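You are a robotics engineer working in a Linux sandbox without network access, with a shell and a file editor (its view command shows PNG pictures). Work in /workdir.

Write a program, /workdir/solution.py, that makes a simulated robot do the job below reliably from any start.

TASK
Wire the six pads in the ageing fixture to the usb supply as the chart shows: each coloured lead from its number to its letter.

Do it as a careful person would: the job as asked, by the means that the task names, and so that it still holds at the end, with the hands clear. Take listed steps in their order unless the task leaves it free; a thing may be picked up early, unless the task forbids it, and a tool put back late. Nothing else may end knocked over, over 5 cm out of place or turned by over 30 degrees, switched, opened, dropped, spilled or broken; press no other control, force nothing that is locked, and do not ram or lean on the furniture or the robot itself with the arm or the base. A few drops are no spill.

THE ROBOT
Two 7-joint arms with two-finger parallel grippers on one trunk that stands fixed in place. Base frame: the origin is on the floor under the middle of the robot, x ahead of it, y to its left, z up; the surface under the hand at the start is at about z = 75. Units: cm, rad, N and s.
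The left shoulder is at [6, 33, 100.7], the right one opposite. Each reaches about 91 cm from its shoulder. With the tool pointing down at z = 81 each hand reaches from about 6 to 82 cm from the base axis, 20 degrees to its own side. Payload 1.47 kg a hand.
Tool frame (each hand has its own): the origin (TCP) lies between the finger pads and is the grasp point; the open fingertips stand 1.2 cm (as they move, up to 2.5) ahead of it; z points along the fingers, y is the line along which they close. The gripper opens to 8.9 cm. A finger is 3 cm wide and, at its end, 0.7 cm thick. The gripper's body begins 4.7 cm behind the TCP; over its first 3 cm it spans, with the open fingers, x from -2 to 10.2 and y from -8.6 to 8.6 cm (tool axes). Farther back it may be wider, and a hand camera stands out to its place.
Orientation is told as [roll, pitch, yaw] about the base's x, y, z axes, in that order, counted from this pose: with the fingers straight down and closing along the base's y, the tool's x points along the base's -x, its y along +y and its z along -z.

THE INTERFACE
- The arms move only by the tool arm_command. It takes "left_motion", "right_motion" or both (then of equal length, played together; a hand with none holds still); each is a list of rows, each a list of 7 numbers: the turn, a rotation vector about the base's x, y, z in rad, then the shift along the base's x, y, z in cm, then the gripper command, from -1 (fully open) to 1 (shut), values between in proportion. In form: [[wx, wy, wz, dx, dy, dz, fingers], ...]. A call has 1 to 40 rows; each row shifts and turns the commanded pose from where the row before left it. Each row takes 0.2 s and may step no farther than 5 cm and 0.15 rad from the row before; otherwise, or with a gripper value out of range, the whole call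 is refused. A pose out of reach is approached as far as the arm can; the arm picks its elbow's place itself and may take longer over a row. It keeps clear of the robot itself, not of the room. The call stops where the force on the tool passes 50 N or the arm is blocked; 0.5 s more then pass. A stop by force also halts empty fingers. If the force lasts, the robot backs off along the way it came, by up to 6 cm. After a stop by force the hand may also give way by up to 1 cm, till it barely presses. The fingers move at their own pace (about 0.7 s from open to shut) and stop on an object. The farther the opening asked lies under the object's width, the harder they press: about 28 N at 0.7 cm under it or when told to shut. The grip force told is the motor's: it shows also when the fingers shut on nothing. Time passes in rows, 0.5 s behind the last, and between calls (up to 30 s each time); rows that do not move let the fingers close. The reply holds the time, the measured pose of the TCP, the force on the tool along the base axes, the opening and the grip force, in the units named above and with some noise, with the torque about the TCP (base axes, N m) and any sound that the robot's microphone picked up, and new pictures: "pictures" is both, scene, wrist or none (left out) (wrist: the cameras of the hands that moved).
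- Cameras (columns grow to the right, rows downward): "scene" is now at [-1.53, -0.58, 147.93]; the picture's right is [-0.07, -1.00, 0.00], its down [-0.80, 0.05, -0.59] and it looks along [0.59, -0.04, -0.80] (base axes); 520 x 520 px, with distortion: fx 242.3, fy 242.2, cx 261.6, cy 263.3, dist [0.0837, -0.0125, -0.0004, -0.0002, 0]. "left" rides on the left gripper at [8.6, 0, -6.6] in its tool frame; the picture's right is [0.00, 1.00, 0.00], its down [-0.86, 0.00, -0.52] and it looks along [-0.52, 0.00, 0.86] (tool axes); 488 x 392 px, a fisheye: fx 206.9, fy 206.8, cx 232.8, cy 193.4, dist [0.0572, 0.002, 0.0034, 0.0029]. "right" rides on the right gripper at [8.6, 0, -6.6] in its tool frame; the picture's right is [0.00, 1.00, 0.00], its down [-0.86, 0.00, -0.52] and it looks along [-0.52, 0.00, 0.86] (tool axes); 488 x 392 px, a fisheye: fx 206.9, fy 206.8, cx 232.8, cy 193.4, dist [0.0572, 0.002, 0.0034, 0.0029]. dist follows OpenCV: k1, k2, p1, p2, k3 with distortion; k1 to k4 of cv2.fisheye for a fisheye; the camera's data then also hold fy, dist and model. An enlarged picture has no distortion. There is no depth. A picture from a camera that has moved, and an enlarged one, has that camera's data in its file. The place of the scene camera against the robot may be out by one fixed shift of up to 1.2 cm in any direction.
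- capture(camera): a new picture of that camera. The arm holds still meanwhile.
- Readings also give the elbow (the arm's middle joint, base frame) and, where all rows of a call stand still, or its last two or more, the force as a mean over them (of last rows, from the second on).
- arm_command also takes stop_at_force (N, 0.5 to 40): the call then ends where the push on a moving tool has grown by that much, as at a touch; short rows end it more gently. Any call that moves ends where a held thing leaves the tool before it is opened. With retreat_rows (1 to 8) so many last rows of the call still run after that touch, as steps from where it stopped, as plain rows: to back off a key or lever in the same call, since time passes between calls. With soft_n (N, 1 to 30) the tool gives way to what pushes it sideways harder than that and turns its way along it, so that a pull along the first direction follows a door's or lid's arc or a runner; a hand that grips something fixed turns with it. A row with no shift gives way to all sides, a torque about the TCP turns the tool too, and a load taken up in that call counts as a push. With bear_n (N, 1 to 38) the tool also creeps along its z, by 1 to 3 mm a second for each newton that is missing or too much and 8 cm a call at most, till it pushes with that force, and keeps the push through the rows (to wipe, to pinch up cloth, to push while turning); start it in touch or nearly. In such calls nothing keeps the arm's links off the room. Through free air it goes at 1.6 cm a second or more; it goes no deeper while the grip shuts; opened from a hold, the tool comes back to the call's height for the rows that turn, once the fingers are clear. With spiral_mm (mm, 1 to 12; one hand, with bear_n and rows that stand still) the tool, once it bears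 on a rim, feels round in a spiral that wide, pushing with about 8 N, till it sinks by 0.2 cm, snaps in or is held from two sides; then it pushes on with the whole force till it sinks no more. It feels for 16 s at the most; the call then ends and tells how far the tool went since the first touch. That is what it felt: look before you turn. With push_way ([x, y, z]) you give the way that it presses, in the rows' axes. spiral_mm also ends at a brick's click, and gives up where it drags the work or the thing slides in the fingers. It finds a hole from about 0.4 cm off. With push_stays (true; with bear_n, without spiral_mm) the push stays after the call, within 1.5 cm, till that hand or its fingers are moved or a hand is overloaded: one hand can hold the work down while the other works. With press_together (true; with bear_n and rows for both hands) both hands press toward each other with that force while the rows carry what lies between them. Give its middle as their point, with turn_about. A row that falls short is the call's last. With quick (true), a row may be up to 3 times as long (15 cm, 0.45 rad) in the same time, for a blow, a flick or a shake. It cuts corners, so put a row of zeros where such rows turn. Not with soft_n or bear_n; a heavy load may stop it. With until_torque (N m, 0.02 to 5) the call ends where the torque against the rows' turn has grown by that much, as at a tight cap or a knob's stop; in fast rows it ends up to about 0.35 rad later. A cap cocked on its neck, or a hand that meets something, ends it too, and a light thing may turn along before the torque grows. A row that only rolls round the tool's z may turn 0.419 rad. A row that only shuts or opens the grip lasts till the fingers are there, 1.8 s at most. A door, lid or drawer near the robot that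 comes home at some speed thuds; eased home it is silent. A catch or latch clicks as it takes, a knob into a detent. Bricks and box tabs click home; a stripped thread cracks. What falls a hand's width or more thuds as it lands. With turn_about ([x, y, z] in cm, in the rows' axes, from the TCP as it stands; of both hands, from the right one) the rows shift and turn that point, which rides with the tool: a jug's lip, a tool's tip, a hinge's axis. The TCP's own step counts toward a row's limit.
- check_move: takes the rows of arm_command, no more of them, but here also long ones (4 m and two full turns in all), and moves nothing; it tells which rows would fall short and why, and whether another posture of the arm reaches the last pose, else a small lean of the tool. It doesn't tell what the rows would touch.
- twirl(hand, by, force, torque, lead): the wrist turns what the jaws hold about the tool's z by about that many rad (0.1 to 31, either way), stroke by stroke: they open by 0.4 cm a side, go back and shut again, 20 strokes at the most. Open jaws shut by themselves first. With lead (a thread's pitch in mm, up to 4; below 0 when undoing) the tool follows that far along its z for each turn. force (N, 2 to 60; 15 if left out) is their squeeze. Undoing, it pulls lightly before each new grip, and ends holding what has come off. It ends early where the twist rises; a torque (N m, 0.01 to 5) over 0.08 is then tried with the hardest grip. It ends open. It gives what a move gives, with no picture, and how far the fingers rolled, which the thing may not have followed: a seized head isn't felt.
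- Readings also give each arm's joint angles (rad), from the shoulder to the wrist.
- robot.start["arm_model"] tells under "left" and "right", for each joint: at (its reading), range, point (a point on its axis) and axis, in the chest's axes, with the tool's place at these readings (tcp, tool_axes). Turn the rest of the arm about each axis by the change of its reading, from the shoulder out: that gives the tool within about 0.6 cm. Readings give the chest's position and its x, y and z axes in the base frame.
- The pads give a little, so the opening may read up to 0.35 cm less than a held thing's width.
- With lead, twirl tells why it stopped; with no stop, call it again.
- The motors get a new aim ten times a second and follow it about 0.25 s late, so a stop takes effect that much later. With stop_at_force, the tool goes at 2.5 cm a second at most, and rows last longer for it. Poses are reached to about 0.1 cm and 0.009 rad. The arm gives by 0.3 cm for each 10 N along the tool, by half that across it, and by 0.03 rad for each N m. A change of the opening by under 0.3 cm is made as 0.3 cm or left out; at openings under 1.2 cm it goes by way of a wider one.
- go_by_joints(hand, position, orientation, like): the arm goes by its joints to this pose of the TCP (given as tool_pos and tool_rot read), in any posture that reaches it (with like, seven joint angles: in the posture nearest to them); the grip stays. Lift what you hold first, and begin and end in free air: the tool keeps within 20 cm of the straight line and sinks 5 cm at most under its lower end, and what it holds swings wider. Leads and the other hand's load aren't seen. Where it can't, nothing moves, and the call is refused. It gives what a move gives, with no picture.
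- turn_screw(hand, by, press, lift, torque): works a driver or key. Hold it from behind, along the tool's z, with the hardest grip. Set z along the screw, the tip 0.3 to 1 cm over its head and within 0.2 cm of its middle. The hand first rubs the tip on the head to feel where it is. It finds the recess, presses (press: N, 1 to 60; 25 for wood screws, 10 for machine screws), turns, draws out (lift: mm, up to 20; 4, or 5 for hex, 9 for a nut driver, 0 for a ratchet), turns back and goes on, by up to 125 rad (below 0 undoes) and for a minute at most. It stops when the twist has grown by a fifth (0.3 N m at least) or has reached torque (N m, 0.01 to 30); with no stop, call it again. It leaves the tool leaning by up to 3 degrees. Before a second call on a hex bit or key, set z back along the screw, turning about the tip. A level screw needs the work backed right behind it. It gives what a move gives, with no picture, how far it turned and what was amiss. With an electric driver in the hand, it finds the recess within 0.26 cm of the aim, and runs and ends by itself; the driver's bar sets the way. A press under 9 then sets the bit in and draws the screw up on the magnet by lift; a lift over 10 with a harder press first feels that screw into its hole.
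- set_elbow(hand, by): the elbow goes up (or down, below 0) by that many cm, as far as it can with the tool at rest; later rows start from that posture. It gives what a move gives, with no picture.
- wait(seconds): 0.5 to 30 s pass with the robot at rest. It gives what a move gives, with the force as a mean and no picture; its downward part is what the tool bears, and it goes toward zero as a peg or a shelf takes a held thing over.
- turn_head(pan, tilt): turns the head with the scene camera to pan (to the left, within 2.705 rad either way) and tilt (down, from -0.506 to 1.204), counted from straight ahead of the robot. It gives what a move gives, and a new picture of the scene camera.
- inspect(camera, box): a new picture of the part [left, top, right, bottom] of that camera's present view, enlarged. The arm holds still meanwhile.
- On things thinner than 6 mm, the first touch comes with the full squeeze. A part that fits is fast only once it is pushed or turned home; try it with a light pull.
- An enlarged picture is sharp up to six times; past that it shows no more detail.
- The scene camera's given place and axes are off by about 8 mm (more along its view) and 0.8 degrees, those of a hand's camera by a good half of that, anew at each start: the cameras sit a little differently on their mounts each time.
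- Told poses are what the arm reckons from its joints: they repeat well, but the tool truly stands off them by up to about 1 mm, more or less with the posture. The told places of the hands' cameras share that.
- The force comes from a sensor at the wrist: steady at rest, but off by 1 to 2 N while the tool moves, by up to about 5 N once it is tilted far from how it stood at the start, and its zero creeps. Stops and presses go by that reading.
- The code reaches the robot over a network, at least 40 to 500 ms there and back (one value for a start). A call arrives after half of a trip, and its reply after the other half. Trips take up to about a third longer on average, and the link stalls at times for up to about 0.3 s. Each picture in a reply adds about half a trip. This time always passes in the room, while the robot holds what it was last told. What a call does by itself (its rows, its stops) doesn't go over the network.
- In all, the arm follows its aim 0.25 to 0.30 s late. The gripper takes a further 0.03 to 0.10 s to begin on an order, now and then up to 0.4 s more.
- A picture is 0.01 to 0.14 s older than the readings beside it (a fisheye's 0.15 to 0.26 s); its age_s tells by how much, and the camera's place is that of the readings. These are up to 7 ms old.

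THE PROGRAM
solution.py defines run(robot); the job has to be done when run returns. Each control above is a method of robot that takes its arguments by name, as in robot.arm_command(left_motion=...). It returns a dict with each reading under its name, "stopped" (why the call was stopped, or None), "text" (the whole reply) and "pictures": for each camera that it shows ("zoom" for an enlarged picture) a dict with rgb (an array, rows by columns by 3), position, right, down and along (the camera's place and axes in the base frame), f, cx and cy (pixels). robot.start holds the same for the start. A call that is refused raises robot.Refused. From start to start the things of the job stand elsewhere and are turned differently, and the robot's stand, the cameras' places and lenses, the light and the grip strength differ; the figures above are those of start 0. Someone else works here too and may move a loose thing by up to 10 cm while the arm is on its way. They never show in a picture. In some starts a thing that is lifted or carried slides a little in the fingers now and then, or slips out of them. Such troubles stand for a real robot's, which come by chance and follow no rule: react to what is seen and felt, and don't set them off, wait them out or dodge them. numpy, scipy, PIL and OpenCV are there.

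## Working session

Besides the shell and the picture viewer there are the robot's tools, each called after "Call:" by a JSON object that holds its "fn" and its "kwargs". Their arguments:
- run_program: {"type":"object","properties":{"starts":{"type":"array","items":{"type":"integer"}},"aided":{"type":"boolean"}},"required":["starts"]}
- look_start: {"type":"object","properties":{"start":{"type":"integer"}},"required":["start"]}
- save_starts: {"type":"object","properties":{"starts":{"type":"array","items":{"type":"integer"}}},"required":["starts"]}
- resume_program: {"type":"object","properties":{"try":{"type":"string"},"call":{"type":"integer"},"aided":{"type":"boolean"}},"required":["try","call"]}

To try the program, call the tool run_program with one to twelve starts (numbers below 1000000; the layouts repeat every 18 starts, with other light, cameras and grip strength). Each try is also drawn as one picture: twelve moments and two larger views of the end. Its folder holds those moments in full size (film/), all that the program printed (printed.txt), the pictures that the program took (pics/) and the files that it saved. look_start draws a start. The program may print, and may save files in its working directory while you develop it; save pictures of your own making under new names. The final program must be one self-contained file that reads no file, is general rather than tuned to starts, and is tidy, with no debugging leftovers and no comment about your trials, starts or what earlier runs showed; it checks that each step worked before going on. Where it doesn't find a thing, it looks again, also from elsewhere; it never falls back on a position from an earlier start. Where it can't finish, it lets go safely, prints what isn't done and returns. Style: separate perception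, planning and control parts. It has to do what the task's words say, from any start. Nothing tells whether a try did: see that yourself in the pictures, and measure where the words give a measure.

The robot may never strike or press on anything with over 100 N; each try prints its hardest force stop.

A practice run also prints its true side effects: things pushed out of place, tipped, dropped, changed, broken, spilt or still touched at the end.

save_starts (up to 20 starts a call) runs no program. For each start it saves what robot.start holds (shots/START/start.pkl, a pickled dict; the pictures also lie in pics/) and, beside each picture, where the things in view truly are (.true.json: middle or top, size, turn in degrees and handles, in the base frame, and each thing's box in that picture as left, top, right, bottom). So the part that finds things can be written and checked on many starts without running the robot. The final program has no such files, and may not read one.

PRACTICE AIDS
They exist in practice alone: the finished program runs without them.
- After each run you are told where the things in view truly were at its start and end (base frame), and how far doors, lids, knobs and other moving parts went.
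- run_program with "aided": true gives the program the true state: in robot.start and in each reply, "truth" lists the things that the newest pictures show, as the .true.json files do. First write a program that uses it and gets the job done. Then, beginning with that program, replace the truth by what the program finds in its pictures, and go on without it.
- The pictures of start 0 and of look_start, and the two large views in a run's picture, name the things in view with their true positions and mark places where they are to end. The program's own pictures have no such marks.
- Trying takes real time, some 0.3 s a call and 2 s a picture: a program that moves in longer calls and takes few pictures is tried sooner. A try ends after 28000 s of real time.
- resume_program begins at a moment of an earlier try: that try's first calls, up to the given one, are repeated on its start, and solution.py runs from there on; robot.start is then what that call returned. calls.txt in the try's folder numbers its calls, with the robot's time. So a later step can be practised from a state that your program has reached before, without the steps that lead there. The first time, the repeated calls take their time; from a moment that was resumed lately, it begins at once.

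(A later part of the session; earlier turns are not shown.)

```bash
cd /workdir && cat src/50_control.py src/60_survey.py
```

```text
# =============================================================================
# Control
# =============================================================================

STIFFNESS = np.array([[25.0, 0.0, -9.5], [0.0, 13.0, 0.0], [-9.5, 0.0, 17.0]])   # N/cm: outward, sideways, up


class Rig:
    """The robot with its last readings and the errors of its cameras."""

    def __init__(self, robot):
        self.robot = robot
        self.readings = dict(robot.start)
        self.errors = {camera: np.zeros(6) for camera in ("scene", "left", "right")}
        self.sounds = []
        self.lenses = dict(robot.start["pictures"])
        self.arms = {hand: Arm(self, hand) for hand in SIDE}

    def call(self, control, **arguments):
        reply = getattr(self.robot, control)(**arguments)
        self.readings.update(reply)
        self.sounds += re.findall(r"heard: (.*)", reply["text"])
        if re.findall(r"heard: (?!snap)", reply["text"]) or reply.get("stopped") and not arguments.get("stop_at_force"): log('  !!', reply.get('time'), control, re.findall(r"heard: (.*)", reply["text"]), reply.get("stopped")) #DBG
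        return reply

    def heard(self, sound):
        """How often that sound came since it was last asked about."""
        count = sum(heard.count(sound) for heard in self.sounds)
        self.sounds = [heard.replace(sound, "") for heard in self.sounds]
        return count

    def park(self):
        for arm in self.arms.values():
            arm.park()

    def capture(self, camera):
        return View(self.call("capture", camera=camera)["pictures"][camera], self.errors[camera])

    def wide_view(self, camera):
        """The camera as it stands now, without a new picture."""
        lens = self.lenses[camera]
        if camera in self.arms:
            pose = self.arms[camera].pose
            right, down, along = np.array([[0, 1, 0], [-0.855, 0, -0.518], [-0.518, 0, 0.855]]) @ pose.axes().T
            lens = {**lens, "right": right, "down": down, "along": along,
                    "position": pose.position + pose.axes() @ CAMERA_MOUNT}
        return View(lens, self.errors[camera])

    def enlarge(self, camera, points):
        """An enlarged picture that takes in the points."""
        wide = self.wide_view(camera)
        pixels = wide.project(np.reshape(points, (-1, 3)))
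        size = np.array(wide.rgb.shape[1::-1])
        half = np.clip(np.ptp(pixels, axis=0).max() / 2, size.max() / 13, size.min() / 2 - 1)
        middle = np.clip((pixels.min(0) + pixels.max(0)) / 2, half, size - 1 - half)
        box = [int(v) for v in (*(middle - half), *(middle + half))]
        return View(self.call("inspect", camera=camera, box=box)["pictures"]["zoom"], self.errors[camera])


class Arm:
    """Moves one hand through poses and works its fingers."""

    REST_JOINTS = (0.6, -1.12, -0.75, 2.3, -0.67, 1.77, -2.78)

    def __init__(self, rig, hand):
        self.rig, self.hand = rig, hand
        self.fingers, self.unloaded = -1.0, np.zeros(3)
        self.rest = Pose(np.array([28.0, 52.0 * SIDE[hand], 105.0]), 0.3 * SIDE[hand])

    def reading(self, name):
        return np.array(self.rig.readings[f"{self.hand}_{name}"], float)

    @property
    def pose(self):
        position, (roll, pitch, yaw) = self.reading("tool_pos"), self.reading("tool_rot")
        about = bearing(self.hand, position) + SIDE[self.hand] * (np.pi + self.reading("joint angles")[6])
        return Pose(position, about + wrap(yaw - about), pitch, roll)

    def rows(self, poses, step):
        """Rows from the present pose through the given ones."""
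        rows, last = [], self.pose
        for pose in poses:
            start, change = last.vector(), pose.vector() - last.vector()
            count = int(max(np.linalg.norm(change[:3]) / step, np.abs(change[3:]).sum() / 0.145)) + 1
            for i in range(count):
                before, after = (tool_axes(*(start + change * k / count)[3:]) for k in (i, i + 1))
                turn = Rotation.from_matrix(after @ before.T).as_rotvec()
                rows.append([*turn.tolist(), *(change[:3] / count).tolist(), self.fingers])
            last = pose
        return rows

    def still(self, count):
        return [[0.0] * 6 + [self.fingers]] * count

    def play(self, rows, **options):
        """Plays rows, up to the first stop; returns the last reply."""
        for first in range(0, len(rows), 40):
            reply = self.rig.call("arm_command", **{f"{self.hand}_motion": rows[first:first + 40]}, **options)
            if reply["stopped"]:
                break
        return reply

    def move(self, *poses, step=4.5, settle=0, **options):
        """Goes through the poses; tells whether the hand got to the last one."""
        reply = self.play(self.rows(poses, step) + self.still(settle), **options)
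        miss = self.pose.vector() - poses[-1].vector()
        return not reply["stopped"] and np.linalg.norm(miss[:3]) < 0.6 and np.abs(miss[3:]).max() < 0.05

    def settle(self, pose):
        """Goes to a pose close by, as exactly as the arm can."""
        for _ in range(4):
            self.move(pose, step=1.0, settle=1)
            if np.abs(self.pose.position - pose.position).max() < 0.05:
                break

    def feel(self, way, force, step=0.1):
        """Creeps along a way till the push has grown by the force; tells whether it did."""
        count = int(np.linalg.norm(way) / step) + 1
        rows = [[0.0, 0.0, 0.0, *(way / count).tolist(), self.fingers]] * count
        return bool(self.play(rows + self.still(1), stop_at_force=force)["stopped"])

    def press(self, force, shift=0.0):
        """Shifts the arm's aim, and further by as much as adds that force against something firm."""
        yaw = bearing(self.hand, self.pose.position)
        axes = np.array([heading(yaw), across(yaw), UP])
        shift = shift + np.linalg.solve(STIFFNESS, axes @ force) @ axes
        count = int(np.linalg.norm(shift) / 0.35) + 1
        self.play([[0.0, 0.0, 0.0, *(shift / count).tolist(), self.fingers]] * count + self.still(2))

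    def rock(self, turn, point):
        """Turns the tool a little about a point, which is given in the tool frame."""
        rows = [[*(turn / 5).tolist(), 0.0, 0.0, 0.0, self.fingers]] * 5
        self.play(rows + self.still(2), turn_about=(self.pose.axes() @ point).tolist())

    @property
    def force(self):
        return self.reading("wrist_force")

    @property
    def load(self):
        """The force on the upright tool, less what the sensor told when the hand last rested."""
        return self.force - self.unloaded

    @property
    def opening(self):
        return float(self.reading("gripper_width"))

    def set_opening(self, width):
        """Sets the opening that the next rows ask for."""
        self.fingers = float(np.clip(1 - 2 * width / FULL_OPENING, -1, 1))

    def grip(self, width):
        self.set_opening(width)
        self.play(self.still(1))

    def park(self):
        """Takes the hand to its place of rest, straight up first so that a loop of cord slips off it."""
        pose = self.pose
        if np.linalg.norm(pose.position - self.rest.position) > 1 and (pose.position[2] < 100 or abs(pose.yaw) < np.pi):
            self.move(replace(pose, position=pose.position * [1, 1, 0] + self.rest.position[2] * UP), self.rest)
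        if np.abs(self.reading("joint angles") - self.REST_JOINTS).max() > 0.6:
            self.rig.call("go_by_joints", hand=self.hand, position=self.rest.position.tolist(),
                          orientation=[0.0, 0.0, self.rest.yaw], like=list(self.REST_JOINTS))
        self.unloaded = self.force


class Unfinished(Exception):
    """The job can't go on."""


def survey_panels(rig):
    """Finds the supply and the fixture with the head camera; also gives its close views of them."""
    for x, y in ((68, -5), (58, 5), (76, -15), (62, 20), (62, -30), (50, -5)):
        wide = rig.enlarge("scene", box_corners(np.array([x, y, 82.0]), (30, 90, 14)))
        panels = find_panels(wide)
        if len(panels) == 2:
            return panels, wide
    raise Unfinished("the supply and the fixture were not found")


def survey_chart(rig, panels, wide):
    """For each colour and kind of plug, the index of its socket."""
    middle = (panels[0].centre + panels[1].centre) / 2
    for attempt in range(6):
        views = [rig.enlarge("scene", box_corners(panel.centre, (4, 30, 8))) for panel in panels]
        bars = find_bars(wide.rgb)
        if bars is not None:
            ends = wide.position + 100 * wide.rays(bars.reshape(-1, 2))
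            close = rig.enlarge("scene", ends.mean(0) + (ends - ends.mean(0)) * (2.1 + 0.15 * attempt))
            chart = read_chart(close.rgb)
            if chart:
                orders = [match_signs([signs[k] for signs in chart.values()], read_labels(views[k], panels[k]))
                          for k in (0, 1)]
                if all(order is not None for order in orders):
                    return {(colour, kind): int(index) for kind, order in zip((WIDE, SMALL), orders)
                            for colour, index in zip(chart, order)}, views
        wide = rig.enlarge("scene", box_corners(middle + [20, 0, 15], (20, 60 + 10 * attempt, 30)))
    raise Unfinished("the chart could not be read")


def calibration_poses(hand, panel, further):
    """Poses from which a hand's camera sees a panel from different sides."""
    side = SIDE[hand]
    for back, aside, up, yaw, pitch, roll in ((11, 2, 10, 0.15, -0.35, 0.0), (7, -5, 6, 0.15, 0.0, 0.0),
                                             (8, 0, 8, 0.5, -0.1, -0.4), (9, -3, 8, 0.3, -0.1, 0.4),
                                             (10, 0, 7, 0.9, 0.0, 0.0), (13, 4, 8, 1.6, 0.0, 0.0)):
        position = panel.centre - (back + further) * heading(panel.yaw) + side * aside * across(panel.yaw) + up * UP
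        yield Pose(position, panel.yaw + side * yaw, pitch, side * roll)


def measure_panels(rig, panels, further):
    """The panels and the cameras' errors as the hands' cameras have them; None if the views disagree."""
    def sight(index, panel, reach):
        found = [(hand, picture, index, find_slots(View(picture, errors[hand]), panel, reach))
                 for hand, picture in shots]
        return [sighting for sighting in found if len(sighting[3]) >= 2]

    spacing = np.linalg.norm(panels[0].centre - panels[1].centre)
    panels, errors, shots = list(panels), rig.errors, []
    for hand, arm in rig.arms.items():
        own = max((0, 1), key=lambda index: panels[index].centre[1] * SIDE[hand])
        views = []
        for pose in calibration_poses(hand, panels[own], further):
            arm.move(pose, settle=1)
            views.append(rig.capture(hand))
        arm.park()
        panels[own] = find_again(views[0], panels[own])
        shots += [(hand, view.picture) for view in views]
    for reach in (1.8, 0.8, 0.5):
        if reach == 0.5:
            panels = [max(panel.with_neighbours(), key=lambda row: sum(len(s[3]) for s in sight(0, row, reach)))
                      for panel in panels]
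        sightings = [sight(index, panel, reach) for index, panel in enumerate(panels)]
        if min(map(len, sightings)) < 2:
            return None
        panels, errors, misfit = adjust(sum(sightings, []), panels, errors, (0.015, 0.7), True)
    log([len(s[3]) for s in sum(sightings, [])], [[*p.centre.round(2).tolist(), round(p.yaw, 3)] for p in panels], '%.3f' % misfit, spacing) #DBG
    if misfit > 0.1 or abs(np.linalg.norm(panels[0].centre - panels[1].centre) - spacing) > 2.0:
        return None
    return panels, errors


def calibrate(rig, panels, head_views):
    """Measures the panels with the hands' cameras, and each camera's error by them."""
    head_sightings = [("scene", view.picture, index, find_slots(view, panels[index], 1.0))
                      for index, view in enumerate(head_views)]
    for further in (0.0, 1.5, 3.0):
        measured = measure_panels(rig, panels, further)
        if measured:
            _, rig.errors, _ = adjust(head_sightings, *measured, (0.015, 0.9), False)
            log([len(s[3]) for s in head_sightings], {k: v.round(4).tolist() for k, v in rig.errors.items()}, _) #DBG
            return measured[0]
    raise Unfinished("the sockets could not be measured")
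```

```bash
cd /workdir && cat src/70_job.py
```

```text
MOST_ACTIONS = 160


class Seating:
    """Pushes a held plug into its socket by feel; tip is where its end is in the tool frame."""

    SEARCH = sorted(product((0, -0.15, 0.15), (0, 0.24, -0.24, 0.48, -0.48, 0.72)),
                    key=lambda spot: np.hypot(spot[0] / 0.08, (spot[1] - 0.03) / 0.26))

    def __init__(self, arm, held, socket):
        self.arm, self.kind, self.socket = arm, held.plug.kind, socket
        self.tip = held.centre - [self.kind.length / 2 + self.kind.tip_length, 0, 0]
        self.forward = heading(socket.yaw)
        self.rest, self.home = arm.force, None

    def place(self):
        """How deep in the slot the plug's end is, how far to its left and over it."""
        pose = self.arm.pose
        return self.socket.offset(pose.position + pose.axes() @ self.tip)

    def aimed(self, before, aside=0.0, up=0.0):
        """The pose that has the plug's end this far before the slot, beside it and over it."""
        return self.socket.shifted(-before * self.forward + aside * across(self.socket.yaw) + (up - 0.03) * UP
                                   - self.socket.axes() @ self.tip)

    def bear(self, push, shift=0.0):
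        """Makes the load on the plug a straight push of this size."""
        self.arm.press(push * self.forward + self.arm.force - self.rest, shift)
        log('  bear', push, self.place().round(2), (self.arm.force - self.rest).round(1), self.arm.reading('wrist_torque'), self.arm.opening, self.arm.rig.sounds) #DBG

    def touch_face(self):
        """Finds how far the plug stands out of the fingers, by a touch over the slot."""
        arm = self.arm
        if not arm.move(self.aimed(1.2, 0, 1.0), step=0.5, stop_at_force=5.0):
            return False
        touched = arm.feel(2.8 * self.forward, 2.5, step=0.15)
        slid = self.place()[0]
        log('  touch %.2f' % slid, touched) #DBG
        self.tip = self.tip + [slid, 0, 0]
        arm.move(arm.pose.shifted(-0.3 * self.forward))
        return touched and slid > -1.0 and -self.tip[0] > FINGER_WIDTH / 2 + self.kind.tip_length - 0.05

    def push_home(self):
        """Pushes harder step by step, rocking the plug if it binds; tells whether it snapped in."""
        arm = self.arm
        for push, rock in ((15, 0), (17, 0), (19, 0), (20, 0), (20, -0.1), (21, 0.18), (22, -0.26), (24, 0)):
            if arm.rig.heard("snap"):
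                return True
            if self.place()[0] > self.kind.tip_length + 0.3:
                return False
            if rock:
                arm.rock(rock * across(self.socket.yaw), self.tip)
            self.bear(push)
        return arm.rig.heard("snap") > 0

    def holds_fast(self):
        """Tries the plug with a light pull."""
        depth = self.place()[0]
        self.bear(-2.5)
        return self.place()[0] > depth - 0.2

    def press_again(self):
        """Takes hold of the seated plug once more and pushes it home, in case its latch has let go."""
        arm = self.arm
        arm.set_opening(self.kind.width + 0.8)
        if (arm.move(self.home.withdrawn(12.0).shifted(-5.0 * self.forward), self.home.withdrawn(3.0))
                and arm.move(self.home, step=0.3, stop_at_force=3.0)):
            arm.grip(0.0)
            self.rest = arm.force
            if self.kind.is_gripped(arm.opening):
                for push in (14, 18, 21, 0):
                    self.bear(push)

    def run(self):
        """Tells whether the plug is seated; if not, it is held clear of the socket."""
        arm, jams = self.arm, 0
        if not self.touch_face():
            return False
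        arm.rig.heard("snap")
        for aside, up in self.SEARCH:
            arm.settle(self.aimed(0.3, aside, up))
            self.rest = arm.force
            log('  probe', aside, up, self.place().round(2)) #DBG
            self.bear(12, -self.place()[0] * self.forward)
            entered = self.place()[0] > 0.08
            if entered and self.push_home() and self.holds_fast():
                self.home = arm.pose
                return True
            if entered or (aside, up) == (0, 0.45): arm.rig.enlarge(arm.hand, box_corners(self.socket.position - 1.5 * self.forward, (5, 3, 2))) #DBG
            arm.press(arm.force - self.rest, -(self.place()[0] + 0.3) * self.forward)
            jams += entered
            if arm.opening < 0.5 or jams == 2 or entered and not self.touch_face():
                break
        return False


class Job:
    """Wires the leads one plug at a time, looking at the table anew before each."""

    def __init__(self, rig, bench):
        self.rig, self.bench = rig, bench
        self.tries, self.seatings = defaultdict(list), {}
        self.seam, self.unexplained_pops, self.snags = None, 0, 0

    def table_map(self, views, centre, size, step):
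        table = TableMap(views, self.bench.panels, centre, size, step)
        if self.seam:
            table.erase_seam(*self.seam)
        return table

    def overview(self):
        """A map of the table from the head camera; plugs whose sockets show empty count as loose again."""
        bench, panels = self.bench, self.bench.panels
        middle = (panels[0].centre + panels[1].centre) / 2 * [1, 1, 0] + [-17, 0, TABLE_Z]
        views = [self.rig.enlarge("scene", box_corners(middle + [0, y, 0], (38, 48, 0))) for y in (-23, 23)]
        out = {(colour, kind) for colour, kind in bench.seated
               if any(bench.wiring[colour, kind] in find_slots(view, panels[kind is SMALL], 0.5) for view in views)}
        for colour, kind in out: log('  OUT', colour, kind.name) #DBG
        bench.seated -= out
        self.unexplained_pops += self.rig.heard("pop") - len(out)
        self.seam = self.seam or self.table_map(views, middle, (42, 110), 0.08).find_seam(panels[0].yaw)
        return self.table_map(views, middle, (42, 110), 0.08)

    def plugs_in(self, table, colour, kinds):
        tried = [action.plug.centre for kind in kinds for action in self.tries[colour, kind]
                 if isinstance(action, Grip) and not action.felt]
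        return table.plugs(colour, kinds, tried)

    def search(self, wanted):
        """Looks along the table with the hands' cameras for plugs that the head camera doesn't see."""
        found = {}
        for hand, pose in search_poses(self.bench):
            if len(found) == len(wanted):
                break
            arm = self.rig.arms[hand]
            arm.move(pose, settle=1)
            view = self.rig.capture(hand).above(pose.position + pose.axes() @ [FINGER_WIDTH, 0.0, FINGERTIP])
            table = self.table_map([view], pose.position, (44, 44), 0.08)
            arm.park()
            found.update((plug.end, plug) for colour, kind in wanted
                         for plug in self.plugs_in(table, colour, [kind]) if plug.fit > 0.85)
            log('  *search', [describe(p) for p in found.values()]) #DBG
        return list(found.values())

    def find_plugs(self, table):
        """The loose plugs; one that is needed and can't be found gets a stand-in at the end of its cord."""
        bench = self.bench
        plugs = [plug for colour in COLOURS for plug in self.plugs_in(table, colour, bench.loose_kinds(colour))]
        wanted = [end for end in bench.wiring if end not in bench.seated and end not in [plug.end for plug in plugs]
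                  and (not plugs or len(bench.loose_kinds(end[0])) == 1)]
        plugs += self.search(wanted)
        twins = [bench.seated_plug(colour, kind.other) for colour, kind in wanted
                 if (colour, kind.other) in bench.seated and (colour, kind) not in [plug.end for plug in plugs]]
        return plugs + list(filter(None, map(table.lost_plug, twins)))

    def look_closely(self, arm, grip):
        """The grip, planned anew from the hand's own picture; None if there is none."""
        arm.set_opening(grip.opening)
        pose = look_pose(grip, self.bench)
        if not arm.move(pose.shifted([-4, 0, 3]), pose, settle=1):
            return None
        near = grip.plug.centre
        view = self.rig.enlarge(arm.hand, box_corners(near - 2 * heading(grip.plug.yaw), (13, 13, 0)))
        table = self.table_map([view], near, (26, 26), 0.05)
        fits = [table.fit_plug(grip.plug.colour, kind, near) for kind in self.bench.loose_kinds(grip.plug.colour)]
        plug = max(fits, key=lambda plug: plug.score)
        log('  close', [describe(p) for p in fits]) #DBG
        if plug.fit < 0.4:
            return None
        around, tries = Surroundings(table, plug), self.tries[plug.end]
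        purpose = MOVE if grip.only_to_move else self.bench.purpose(plug)
        best = plan_grip(around, self.bench, [arm.hand], tries, purpose)
        return best and replace(best, landing=plan_landing(around, best, self.bench, tries),
                                only_to_move=grip.only_to_move)

    def reach_round(self, arm, grip):
        """Brings the open fingers to just over the plug; among other cords they come in shut."""
        hover = grip.hover()
        landing = grip.landing or hover
        arm.set_opening(0.0 if grip.landing else grip.opening)
        if not arm.move(landing.withdrawn(5.0), landing.withdrawn(1.5 if grip.landing else 0.5), step=3.0):
            return False
        if grip.landing:
            arm.feel(landing.position - arm.pose.position, 2.5, step=0.25)
            show(arm, '  landed %.2f' % (arm.pose.position[2] - landing.position[2])) #DBG
            hover = hover.shifted(max(arm.pose.position[2] - landing.position[2], 0.0) * UP)
            if not arm.move(hover, step=0.3, stop_at_force=3.0):
                show(arm, '  entry failed') #DBG
                return False
            arm.grip(grip.opening)
        arm.settle(hover.withdrawn(0.0 if grip.landing else 0.4))
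        return True

    def take(self, arm, grip):
        """Lowers the fingers round the plug and shuts them; gives the width of what they hold."""
        if not self.reach_round(arm, grip):
            return 0.0
        onto_table = grip.pose.roll != 0
        pose = grip.pose.withdrawn(-0.15 * onto_table)
        if grip.entry.any():
            arm.feel(pose.position + grip.entry - arm.pose.position, 2.5, step=0.2)
            show(arm, '  entered %.2f' % (arm.pose.position[2] - grip.pose.position[2])) #DBG
            rise = max(arm.pose.position[2] - grip.pose.position[2], 0.0) + 0.1 * onto_table
            if not arm.move(grip.pose.shifted(rise * UP), step=0.25, stop_at_force=4.0):
                show(arm, '  slide failed') #DBG
                return 0.0
        arm.feel(pose.position - arm.pose.position, 2.5, step=0.2)
        show(arm, '  down %.2f' % (arm.pose.position[2] - grip.pose.position[2])) #DBG
        if arm.pose.position[2] > grip.pose.position[2] + 0.55 and self.has_room(arm):
            arm.move(arm.pose.withdrawn(0.3))
            arm.grip(grip.opening + 1.6)
            arm.feel(pose.position - arm.pose.position, 2.5, step=0.2)
            show(arm, '  *wider %.2f' % (arm.pose.position[2] - grip.pose.position[2])) #DBG
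        if arm.pose.position[2] > grip.pose.position[2] + 0.4:
            arm.move(arm.pose.withdrawn(0.12))
        arm.grip(0.0)
        show(arm, '  grip') #DBG
        if arm.opening > grip.plug.kind.width + 0.14 and not onto_table:
            arm.grip(arm.opening + 0.7)
            arm.settle(arm.pose.withdrawn(0.25))
            arm.grip(0.0)
            show(arm, '  high') #DBG
        return arm.opening

    def has_room(self, arm):
        """Whether the hand is far enough from the boxes to spread its fingers."""
        return self.bench.gap(arm.pose.position) > ROOM + 1.5

    def slacken(self, arm):
        """Gives way to a taut cord; one that is drawn round the fingers would cling to them."""
        last = np.inf
        for _ in range(6):
            tension = np.linalg.norm(arm.load[:2])
            pose = arm.pose.shifted(1.5 * arm.load * [1, 1, 0] / max(tension, 1.0))
            if not (1.2 < tension < last - 0.1 and self.bench.is_clear(pose)):
                break
            arm.move(pose, step=0.75, settle=2)
            log('  *slack%.1f>%.1f' % (tension, np.linalg.norm(arm.load[:2]))) #DBG
            last = tension

    def let_go(self, arm):
        """Opens and draws back; away from the boxes the fingers spread, so that nothing stays wedged in them."""
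        if arm.fingers > 0:
            arm.grip(max(arm.opening + 0.7, 1.3))
        if self.has_room(arm):
            arm.move(arm.pose.withdrawn(0.9))
            self.slacken(arm)
            arm.grip(4.6)
        for _ in range(2):
            arm.move(arm.pose.withdrawn(3.0), step=1.0, settle=1)
            self.slacken(arm)

    def carry(self, arm, poses):
        """Carries the held lead through the poses, giving way to a snag; tells whether it got there."""
        least = min(arm.opening - 0.2, 0.5)
        for pose in poses:
            arrived = arm.move(pose, step=0.5, stop_at_force=3.5)
            if not arrived: log('  *stop%.1f' % np.linalg.norm(arm.load)) #DBG
            if not arrived and arm.opening > least and np.linalg.norm(arm.load) < 1.5 + 0.5 * self.snags:
                arrived = arm.move(pose, step=0.25, stop_at_force=3.5)
            show(arm, '  carried') #DBG
            if not arrived:
                self.snags += 1
                self.slacken(arm)
            if not arrived or arm.opening < least:
                return False
        return True

    def lay_down(self, arm, held, table):
        """Lays the held plug on a free spot, or failing that on the table below."""
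        goal = plan_laying(arm.hand, arm.pose, held, table, self.bench)
        if goal is None or not self.carry(arm, carry_path(arm.pose, goal, self.bench)):
            here = carry_path(arm.pose, arm.pose, self.bench)[0]
            goal = replace(here, position=here.position * [1, 1, 0] + (TABLE_Z + FINGERTIP) * UP)
        if arm.opening > 0.5:
            arm.move(goal.shifted(1.2 * UP), step=0.5, stop_at_force=3.0)
            arm.feel((goal.position[2] - arm.pose.position[2]) * UP, 2.5, step=0.2)
        show(arm, '  laid') #DBG

    def sweep(self, arm, sweep):
        """Brings the shut fingertips straight down behind a plug and draws it out from the box."""
        arm.set_opening(0.0)
        if (arm.move(sweep.pose.withdrawn(12.0).shifted(2.0 * UP), sweep.pose.withdrawn(6.0).shifted(3.0 * UP))
                and arm.move(sweep.pose.shifted(2.0 * UP), step=0.5, stop_at_force=4.0)):
            arm.settle(sweep.pose.shifted(1.3 * UP))
            arm.feel(-1.5 * UP, 2.5, step=0.2)
            show(arm, '  down %.2f' % (arm.pose.position[2] - sweep.pose.position[2])) #DBG
            if arm.pose.position[2] < sweep.pose.position[2] + 0.6:
                arm.move(arm.pose.shifted(sweep.way), step=0.3, stop_at_force=8.0)
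                show(arm, '  swept') #DBG
                arm.move(arm.pose.shifted(0.6 * self.bench.forward))
        arm.move(arm.pose.shifted(2.0 * UP), arm.pose.withdrawn(8.0), step=1.5)

    def pull(self, arm, pull):
        """Grips a cord and draws its plug along the table."""
        arm.set_opening(CORD + 1.4)
        if arm.move(pull.pose.withdrawn(12.0).shifted([-3, 0, 0]), pull.pose.withdrawn(6.0), pull.pose.withdrawn(2.0)):
            arm.settle(pull.pose.withdrawn(0.9))
            arm.feel(-1.05 * UP, 2.5, step=0.2)
            show(arm, '  down %.2f' % (arm.pose.position[2] - pull.pose.position[2])) #DBG
            arm.grip(0.0)
            show(arm, '  grip') #DBG
            if abs(arm.opening - CORD) < 0.16:
                self.carry(arm, [arm.pose.withdrawn(0.6), pull.via, pull.goal])
        self.let_go(arm)

    def hand_over(self, giver, held, square):
        """Passes a plug to the other hand in the air; gives that hand's hold, or None."""
        taker = self.rig.arms[OTHER[giver.hand]]
        offer, take, taken = plan_handover(giver.hand, held, square, self.bench)
        upright = replace(offer, roll=0.0)
        way = carry_path(giver.pose, upright, self.bench)[:2] if giver.pose.position[2] < CARRY_Z + 1.0 else []
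        if not self.carry(giver, way + [upright]):
            return None
        giver.settle(offer)
        taker.set_opening(3.6)
        if taker.move(take.withdrawn(15.0), take.withdrawn(5.0)) and taker.move(take, step=0.3, stop_at_force=3.0):
            taker.settle(take)
            taker.grip(0.0)
        show(taker, '  *passed') #DBG
        passed = held.plug.kind.is_gripped(taker.opening)
        leaving, staying = (giver, taker) if passed else (taker, giver)
        leaving.grip(3.0)
        leaving.move(leaving.pose.withdrawn(12.0), step=1.5)
        leaving.park()
        staying.move(replace(staying.pose, roll=0.0), step=1.0)
        return taken if passed else None

    def square_up(self, arm, held):
        """Passes a plug to and fro till the hand at its back has it square; gives the hand, its hold and success."""
        kind, doubted = held.plug.kind, self.bench.jams[held.plug.end] > 1
        for turn in range(4):
            square = kind.is_square(arm.opening) and not (doubted and turn == 0)
            if square and not held.flipped:
                return arm, held, True
            taken = turn < 3 and self.hand_over(arm, held, square)
            if not taken:
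                break
            arm, held = self.rig.arms[OTHER[arm.hand]], taken
        return arm, held, False

    def seat(self, arm, held):
        """Carries the held plug to its socket and pushes it home; tells whether it is seated."""
        plug, bench = held.plug, self.bench
        seating = Seating(arm, held, bench.socket(*plug.end))
        if not (self.carry(arm, carry_path(arm.pose, seating.aimed(1.2), bench)) and plug.kind.is_square(arm.opening)):
            return False
        if not seating.run():
            bench.jams[plug.end] += 1
            return False
        bench.seated.add(plug.end)
        self.seatings[plug.end], self.snags = seating, 0
        panel = bench.panels[plug.kind is SMALL]
        panel.centre = panel.centre + 0.6 * seating.place()[1] * across(panel.yaw)
        return True

    def lift(self, arm, grip):
        """Lifts a gripped plug; gives the hold, and whether that is sure enough to go on with."""
        plug, taken = grip.plug, arm.pose
        freed = taken.withdrawn(0.3).shifted(grip.escape + 0.15 * np.linalg.norm(grip.escape) * UP)
        lifted = self.carry(arm, [freed, freed.withdrawn(CARRY_Z - freed.position[2])])
        held = Held(plug, (plug.centre - taken.position) @ taken.axes() * [1, 0, 1],
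                    np.cos(taken.yaw - plug.yaw) < 0)
        if plug.kind.is_square(arm.opening):
            self.bench.rolled.discard(plug.end)
        elif lifted:
            self.bench.rolled.add(plug.end)
            held.centre[2] -= (plug.kind.width - plug.kind.height) / 2
        log('  *lifted %.2f' % arm.opening) if not plug.kind.is_square(arm.opening) else 0 #DBG
        return held, lifted and taken.position[2] < grip.pose.position[2] + 0.45

    def deliver(self, arm, grip, table):
        """Takes a gripped plug to its socket, or else to where that will be easier."""
        held, sure = self.lift(arm, grip)
        if sure and grip.purpose == PASS:
            arm, held, sure = self.square_up(arm, held)
        ready = sure and grip.purpose != MOVE and held.plug.kind.is_square(arm.opening)
        if not (ready and self.seat(arm, held)) and arm.opening > 0.5:
            self.lay_down(arm, held, table)
        return arm

    def handle(self, arm, grip, table):
        """Takes hold of a plug and does with it what the grip is for."""
        plug, width = grip.plug, self.take(arm, grip)
        grip.felt = plug.kind.is_gripped(width)
        if grip.felt and grip.purpose == SEAT and width < plug.kind.width - 0.14:
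            self.bench.rolled.add(plug.end)
        elif grip.felt:
            arm = self.deliver(arm, grip, table)
        self.let_go(arm)

    def perform(self, action, planner):
        """Carries out an action, or the better one that a closer look at the plug suggests."""
        if isinstance(action, Grip):
            planned, action = action, self.look_closely(self.rig.arms[action.hand], action)
            if not (action and action.is_easy()):
                better = planner.make_room(cheapest([action, planner.dislodge(planned.plug)]))
                if better is not action or action is None:
                    self.tries[planned.plug.end].append(planned)
                    self.rig.park()
                    if better: log('  plan', describe(better)) #DBG
                    return better and self.perform(better, planner)
            log('  plan', describe(action)) #DBG
        arm = self.rig.arms[action.hand]
        if isinstance(action, Grip):
            self.handle(arm, action, planner.table)
        elif isinstance(action, Pull):
            self.pull(arm, action)
        else:
            self.sweep(arm, action)
        self.tries[action.plug.end].append(action)
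        self.rig.park()

    def press_all_again(self):
        for seating in self.seatings.values():
            seating.press_again()
            self.let_go(seating.arm)
            self.rig.park()
        self.unexplained_pops = 0

    def run(self):
        bench, idle = self.bench, 0
        for _ in range(MOST_ACTIONS):
            if self.rig.readings['time'] > TIME_CAP: break #DBG
            table = self.overview()
            if len(bench.seated) == len(bench.wiring):
                if self.unexplained_pops <= 0:
                    return
                log('  *again') #DBG
                self.press_all_again()
                continue
            planner = Planner(table, self.find_plugs(table), bench, self.tries)
            action = planner.next_action()
            idle = 0 if action else idle + 1
            if idle == 3:
                raise Unfinished("no way was found to get at a plug")
            if action:
                log('%.0f' % self.rig.readings['time'], 'seated', len(bench.seated), 'seen', len(planner.plugs), describe(action)) #DBG
                self.perform(action, planner)
        raise Unfinished("too many tries were needed")

    def missing(self):
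        return [f"the {colour} lead's {kind.name} plug" for colour, kind in self.bench.wiring
                if (colour, kind) not in self.bench.seated]


def run(robot):
    rig, job = Rig(robot), None
    try:
        rig.park()
        panels, wide = survey_panels(rig)
        wiring, views = survey_chart(rig, panels, wide)
        job = Job(rig, Bench(calibrate(rig, panels, views), wiring))
        job.run()
    except (Unfinished, robot.Refused) as trouble:
        print(f"Not done ({trouble}). Not plugged in:", ", ".join(job.missing()) if job else "all leads")
        for arm in rig.arms.values() if job else ():
            job.let_go(arm)
        rig.park()
    finish(job) #DBG
```

```bash
cd /workdir && cat src/30_plugs.py
```

```text
# =============================================================================
# Perception: the leads on the table
# =============================================================================

@dataclass
class Plug:
    """A loose plug: the middle of its body and the way its tip points."""
    colour: str
    kind: Kind
    centre: np.ndarray
    yaw: float
    on_edge: bool = False
    score: float = 0.0

    @property
    def end(self):
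        return self.colour, self.kind

    @property
    def height(self):
        return self.parts()[0][3]

    @property
    def fit(self):
        """The score for each cm^2 of the body: about 1.3 for a plug in plain view."""
        return self.score / (self.kind.length * self.kind.width)

    def tail(self):
        """Where the cord leaves the sleeve."""
        return self.centre - (self.kind.length / 2 + self.kind.sleeve) * heading(self.yaw)

    def parts(self):
        """Body, tip and sleeve, each as (middle along the plug, length, width, height)."""
        k, order = self.kind, -1 if self.on_edge else 1
        return ((0.0, k.length, *(k.width, k.height)[::order]),
                ((k.length + k.tip_length) / 2, k.tip_length, *(k.tip_width, k.tip_height)[::order]),
                (-k.length / 2 - k.sleeve, 2 * k.sleeve, 1.2 * CORD, 1.2 * CORD))


def ramp(values, middle, width):
    return np.clip((values - middle) / width + 0.5, 0, 1)


def is_mat(hue, saturation):
    return (hue > 140) & (hue < 200) & (saturation > 0.35)


def levelled(view):
    """The picture, with its exposure evened out by the green mat."""
    rgb = view.rgb.astype(np.float32) / 255
    hue, saturation, value = cv2.split(cv2.cvtColor(rgb, cv2.COLOR_RGB2HSV))
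    mat = is_mat(hue, saturation) & (value > 0.15)
    return rgb * np.float32(0.6 / np.percentile(value[mat], 60) if mat.any() else 1)


def colour_shares(rgb, step):
    """How far each cell of a map shows each lead's colour, bare metal and the mat."""
    hue, saturation, value = cv2.split(cv2.cvtColor(rgb, cv2.COLOR_RGB2HSV))
    vivid = ramp(saturation * value, 0.085, 0.04) * ramp(saturation, 0.36, 0.16)
    bands = {"red": (-40, 12), "orange": (12, 36), "yellow": (36, 110), "mat": (110, 203), "blue": (203, 320)}
    hue = (hue + 40) % 360 - 40
    shares = {name: vivid * ((hue >= low) & (hue < high)) for name, (low, high) in bands.items()}
    size = (int(4.0 / step),) * 2
    ground = (cv2.blur(value * shares["mat"], size) + 0.01) / (cv2.blur(shares["mat"], size) + 0.02)
    dark = 1 - ramp(value / ground, 0.58, 0.16)
    neutral = 1 - vivid + shares["mat"] * dark
    shares["mat"] *= 1 - dark
    shares["white"] = neutral * ramp(value, 0.55, 0.15)
    fringes = cv2.dilate(shares["red"] + shares["orange"], np.ones((int(0.4 / step) | 1,) * 2, np.uint8))
    shares["black"] = (neutral - shares["white"]) * (1 - ramp(value / ground, 0.66, 0.16)) * (1 - fringes)
    shares["metal"] = neutral - shares["white"] - shares["black"]
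    return shares


class TableMap:
    """The table from above, out of pictures taken from one place; rows run along x."""

    def __init__(self, views, panels, centre, size, step):
        self.eye, self.step = views[0].position, step
        level = np.array([centre[0], centre[1], TABLE_Z + WIDE.height / 2])
        self.points = patch(level, across(0.0), heading(0.0), size[1], size[0], step)
        rgb = np.zeros(self.points.shape, np.float32)
        seen = np.zeros(rgb.shape[:2], bool)
        for view in views:
            inside = view.shows(self.points)
            rgb[inside] = view.sample(self.points, levelled(view))[inside]
            seen |= inside
        self.rgb = rgb #DBG
        shares = colour_shares(rgb, step)
        span = int(4.5 / step) | 1
        mat = np.pad(np.uint8(shares["mat"] > 0.5), span)
        table = cv2.morphologyEx(mat, cv2.MORPH_CLOSE, np.ones((span, span), np.uint8))[span:-span, span:-span] > 0
        self.table = table & seen & ((self.points - panels[0].centre) @ heading(panels[0].yaw) < -0.3)
        self.shares = {name: np.float32(share * self.table) for name, share in shares.items()}
        self.seam = np.zeros_like(self.shares["mat"])

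    def at(self, image, points):
        """An image laid out like the map, at the points."""
        cells = (np.asarray(points)[..., :2] - self.points[0, 0, :2]) / self.step
        return ndimage.map_coordinates(image, np.moveaxis(cells, -1, 0), order=1)

    def on_level(self, points, z):
        """Where the eye's lines of sight through the points are at that height."""
        return self.eye + (points - self.eye) * (self.eye[2] - z) / (self.eye[2] - points[..., 2:])

    def blurred(self, image, width):
        return cv2.GaussianBlur(np.float32(image), (0, 0), width / self.step)

    def margin(self):
        """A map of how far from the table's edge each cell is."""
        return ndimage.distance_transform_edt(np.pad(self.table, 1))[1:-1, 1:-1] * self.step

    def clutter(self):
        """A map of all that lies on the mat."""
        return np.float32(self.table - self.shares["mat"])

    def other_leads(self, *colours):
        """A map of the leads that have none of these colours."""
        return sum((self.shares[name] for name in COLOURS if name not in colours), np.zeros_like(self.seam))

    def crossings(self, image, start, end):
        """About how many of the cords in an image lie across a straight way."""
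        return self.at(image, np.linspace(start, end, 100)).mean() * np.linalg.norm(end - start) / CORD

    def area(self, image, centre, yaw, length, width):
        """The cm^2 that an image fills of a rectangle."""
        return 0.01 * self.at(image, patch(centre, heading(yaw), across(yaw), length, width, 0.1)).sum()

    def find_seam(self, yaw):
        """The joint between two mats, a dark line longer than any lead, as (normal, offset); or None."""
        dark, lines = self.on_level(self.points[self.shares["black"] > 0.5], TABLE_Z), []
        for normal in map(heading, yaw + np.linspace(-0.02, 0.02, 41)):
            counts, edges = np.histogram(dark @ normal, np.arange(0, 100, 0.05))
            counts = np.convolve(counts, np.ones(4), "same")
            lines.append((counts.max(), normal, edges[counts.argmax()]))
        count, normal, offset = max(lines, key=lambda line: line[0])
        return (normal, offset) if count * self.step ** 2 > 0.12 * LEAD_LENGTH else None

    def erase_seam(self, normal, offset):
        """Counts the seam as mat, except where something black lies across it."""
        near = np.abs(self.on_level(self.points, TABLE_Z) @ normal - offset) < 0.4
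        thick = cv2.morphologyEx(self.shares["black"], cv2.MORPH_OPEN, np.ones((int(0.6 / self.step) | 1, 1), np.uint8))
        self.seam = near * (self.shares["black"] - thick)
        self.shares["black"] -= self.seam
        self.shares["mat"] += self.seam

    def window(self, centre, radius):
        low, high = ((centre[:2] + side * radius - self.points[0, 0, :2]) / self.step for side in (-1, 1))
        return tuple(slice(max(int(a), 0), max(int(b) + 1, 0)) for a, b in zip(low, high))

    def outlines(self, plug, points, margin=0.0):
        """How far each of the plug's parts hides the points from the eye."""
        axes = np.array([heading(plug.yaw), across(plug.yaw)])
        sight = plug.centre - self.eye
        slope = np.append(axes @ sight / -sight[2], 0.0)
        normal = np.array([-slope[1], slope[0]]) / (np.linalg.norm(slope) + 1e-9)
        u, v = np.moveaxis((points - plug.centre) @ axes.T, -1, 0)
        found = []
        for middle, length, width, height in plug.parts():
            outside = np.maximum.reduce([
                np.abs(u - middle) - (length + height * abs(slope[0])) / 2,
                np.abs(v) - (width + height * abs(slope[1])) / 2,
                np.abs((u - middle) * normal[0] + v * normal[1]) - np.abs(normal) @ [length, width] / 2])
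            found.append(np.float32(1 - ramp(outside, margin, 2 * self.step)))
        return found[0], found[1] * (1 - found[0]), found[2] * (1 - found[0])

    def evidence(self, colour, where):
        """How much each cell of a window speaks for a plug's body, tip and sleeve."""
        own, mat = self.shares[colour][where], self.shares["mat"][where] + ~self.table[where]
        neutral = sum(self.shares[name][where] for name in ("white", "black", "metal"))
        opposite = {"white": self.shares["black"][where], "black": self.shares["white"][where]}.get(colour, neutral)
        return own - mat - 0.5 * opposite, 0.6 * (neutral - mat) - 0.3 * own, 1.5 * own - mat

    def cover(self, plug, colour):
        """The cm^2 of the plug's body on which a cord of that colour lies."""
        where = self.window(plug.centre, 3.0)
        return (self.outlines(plug, self.points[where], -0.2)[0] * self.shares[colour][where]).sum() * self.step ** 2

    def fit_plug(self, colour, kind, near):
        """The plug of that colour and kind that best fits the map near a point, flat or on its edge."""
        flat = self.fit_shape(Plug(colour, kind, near, 0.0))
        if flat.fit > 0.95:
            return flat
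        on_edge = self.fit_shape(Plug(colour, kind, near, 0.0, True))
        return on_edge if on_edge.score > flat.score + 0.6 else flat

    def fit_shape(self, model):
        """The model plug, shifted and turned to where it fits the map best."""
        colour, near = model.colour, model.centre
        where = self.window(near, 4.6)
        points, evidence = self.points[where], self.evidence(colour, where)
        skip = max(int(0.15 / self.step), 1)
        coarse = [np.ascontiguousarray(layer[::skip, ::skip], np.float32) for layer in evidence]
        grid = patch(near, across(0.0), heading(0.0), 6.2, 6.2, self.step * skip)
        if np.any(np.less(coarse[0].shape, grid.shape[:2])):
            return model
        guesses = []
        for yaw in np.radians(np.arange(0, 360, 10)):
            masks = self.outlines(replace(model, yaw=yaw), grid)
            scores = sum(cv2.matchTemplate(layer, mask, cv2.TM_CCORR) for layer, mask in zip(coarse, masks))
            row, column = np.unravel_index(scores.argmax(), scores.shape)
            guesses.append((scores.max(), *(points[row * skip, column * skip] + near - grid[0, 0])[:2], yaw))
        guess = np.array(max(guesses)[1:])

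        def posed(x, score=0.0):
            centre = np.array([x[0], x[1], TABLE_Z + model.kind.height / 2])
            return replace(model, centre=centre, yaw=wrap(x[2]), score=score)

        close = sum(self.outlines(posed(guess), points, 0.5)) > 0
        points, evidence = points[close], [layer[close] for layer in evidence]

        def misfit(x):
            return -sum(mask @ layer for mask, layer in zip(self.outlines(posed(x), points), evidence)) * self.step ** 2

        result = minimize(misfit, guess, method="Nelder-Mead", options={
            "initial_simplex": np.vstack([guess, guess + 0.08 * np.eye(3)]), "xatol": 0.005, "fatol": 0.01})
        return posed(result.x, -result.fun)

    def plugs(self, colour, kinds, tried=()):
        """The loose plugs of a colour, one of each kind at the most; each vain try at a place casts doubt on it."""
        def belief(plug):
            doubt = 0.15 * min(sum(np.linalg.norm(place - plug.centre) < 1.2 for place in tried), 4)
            return plug.score * (plug.fit > 0.5 + doubt) * (1 - doubt) if plug.fit < 1.9 else 0.0

        thick = self.blurred(self.shares[colour], 0.55)
        spots = []
        while kinds and len(spots) < len(kinds) + 4 and thick.max() > 0.4:
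            near = self.points[np.unravel_index(thick.argmax(), thick.shape)]
            spots.append([self.fit_plug(colour, kind, near) for kind in kinds])
            where = self.window(near, 5.0)
            taken = self.outlines(max(spots[-1], key=lambda plug: plug.score), self.points[where], 0.5)[0]
            thick[where] *= (taken == 0) & (np.linalg.norm(self.points[where] - near, axis=-1) > 1.0)
        options = [[None] + [spot[i] for spot in spots if belief(spot[i]) > 0] for i in range(len(kinds))]
        choices = [[plug for plug in choice if plug] for choice in product(*options)]
        return max((plugs for plugs in choices
                    if all(np.linalg.norm(a.centre - b.centre) > 1.2 for a, b in combinations(plugs, 2))),
                   key=lambda plugs: sum(map(belief, plugs)))

    def trace_cord(self, plug, length):
        """Points along a plug's cord, half a cm apart; it is followed under other cords too."""
        own, mat = self.shares[plug.colour], self.shares["mat"] - self.seam + ~self.table
        gain = self.blurred(1.3 * own - 0.8 * mat - 0.2, 0.08)
        turns = np.linspace(-0.66, 0.66, 13)
        paths = self.on_level(plug.tail(), self.points[0, 0, 2])[None, None]
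        yaws, scores, setbacks, best = np.array([plug.yaw + np.pi]), np.zeros(1), np.zeros(1), (0.0, paths[0])
        for _ in range(int(2 * length)):
            parents = np.repeat(np.arange(len(paths)), len(turns))
            yaws = (yaws[:, None] + turns).ravel()
            steps = 0.5 * np.column_stack([np.cos(yaws), np.sin(yaws), 0 * yaws])
            ends = paths[parents, -1] + steps
            gains = (self.at(gain, ends) + self.at(gain, ends - steps / 2)) / 2 - np.tile(1.5 * turns ** 2, len(paths))
            scores, setbacks = scores[parents] + gains, np.maximum(setbacks[parents] - gains, 0)
            order = np.argsort(-scores)
            order = order[setbacks[order] < 4.0]
            if not len(order):
                break
            cells = np.round(np.column_stack([ends[:, :2] / 0.25, yaws / 0.25]))[order] @ [1e6, 1e3, 1]
            kept = order[np.sort(np.unique(cells, return_index=True)[1])[:200]]
            paths = np.concatenate([paths[parents[kept]], ends[kept, None]], axis=1)
            yaws, scores, setbacks = yaws[kept], scores[kept], setbacks[kept]
            best = max(best, (scores[0], paths[0]), key=lambda option: option[0])
        path = best[1]
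        again = np.tril(np.linalg.norm(path[:, None] - path, axis=-1) < 0.33, -4).any(1)
        retraced = np.flatnonzero(np.convolve(again, np.ones(5))[4:] == 5)
        return path[:retraced[0]] if len(retraced) else path

    def lies_over(self, colour, cord):
        """The cm of a traced cord that a lead of that colour hides."""
        return 0.125 * self.at(self.shares[colour], np.linspace(cord[:-1], cord[1:], 4, endpoint=False)).sum()

    def lost_plug(self, twin):
        """A stand-in for a plug that doesn't show, past the end of what shows of the twin's cord; or None."""
        cord = self.trace_cord(twin, LEAD_LENGTH + 8.0)
        if len(cord) < 16:
            return None
        yaw = np.arctan2(*(cord[-1] - cord[-4])[1::-1])
        return Plug(twin.colour, twin.kind.other, cord[-1] + 3.0 * heading(yaw), yaw)


def bridged(share, gap):
    """The cords in a map, with straight breaks of up to gap cells filled in."""
    cords = cv2.morphologyEx(np.uint8(share > 0.5), cv2.MORPH_OPEN, np.ones((3, 3), np.uint8))
    half, filled = int(gap / 2), []
    for yaw in np.radians(np.arange(0, 180, 15)):
        line, end = np.zeros((2 * half + 1,) * 2, np.uint8), np.int32(half * heading(yaw)[:2])
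        cv2.line(line, half + end, half - end, 1)
        filled.append(cv2.morphologyEx(cords, cv2.MORPH_CLOSE, line | line[::-1, ::-1]))
    return np.max(filled, axis=0)


class Surroundings:
    """What lies on and round a plug and would be in the fingers' way."""

    def __init__(self, table, plug):
        self.table, self.plug = table, plug
        where = table.window(plug.centre, 9.0)
        points = table.points[where]
        own = sum(table.outlines(plug, points, 0.2))
        for point in table.trace_cord(plug, 6.0):
            own += np.linalg.norm(points - point, axis=-1) < 0.45
        self.clutter = table.clutter()
        self.clutter[where] *= own < 0.5
        disc = cv2.getStructuringElement(cv2.MORPH_ELLIPSE, (int(0.75 / table.step) | 1,) * 2)
        self.bulk = cv2.morphologyEx(self.clutter, cv2.MORPH_OPEN, disc)
        self.cover = np.zeros_like(self.clutter)
        where = table.window(plug.centre, 5.0)
        hidden = bridged(table.shares[plug.colour][where] * self.clutter[where], 4.0 / table.step)
        others = table.other_leads(plug.colour)[where]
        self.cover[where] = table.outlines(plug, table.points[where], -0.2)[0] * np.maximum(others, hidden)
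        self.clutter += self.cover

    def crossings(self):
        """Whether a cord lies on the plug's body, and whether one lies on or right by its tip."""
        plug, kind = self.plug, self.plug.kind
        end = plug.centre + (kind.length / 2 + kind.tip_length / 2) * heading(plug.yaw)
        return (self.areas(plug.centre, plug.yaw, kind.length, kind.width)[2] > 0.1,
                self.areas(end, plug.yaw, kind.tip_length, kind.width + 1.5)[0] > 0.25)

    def areas(self, centre, yaw, length, width):
        """The cm^2 of cords, of thicker things, and of cords on top of the plug, in a rectangle."""
        return [self.table.area(layer, centre, yaw, length, width) for layer in (self.clutter, self.bulk, self.cover)]
```

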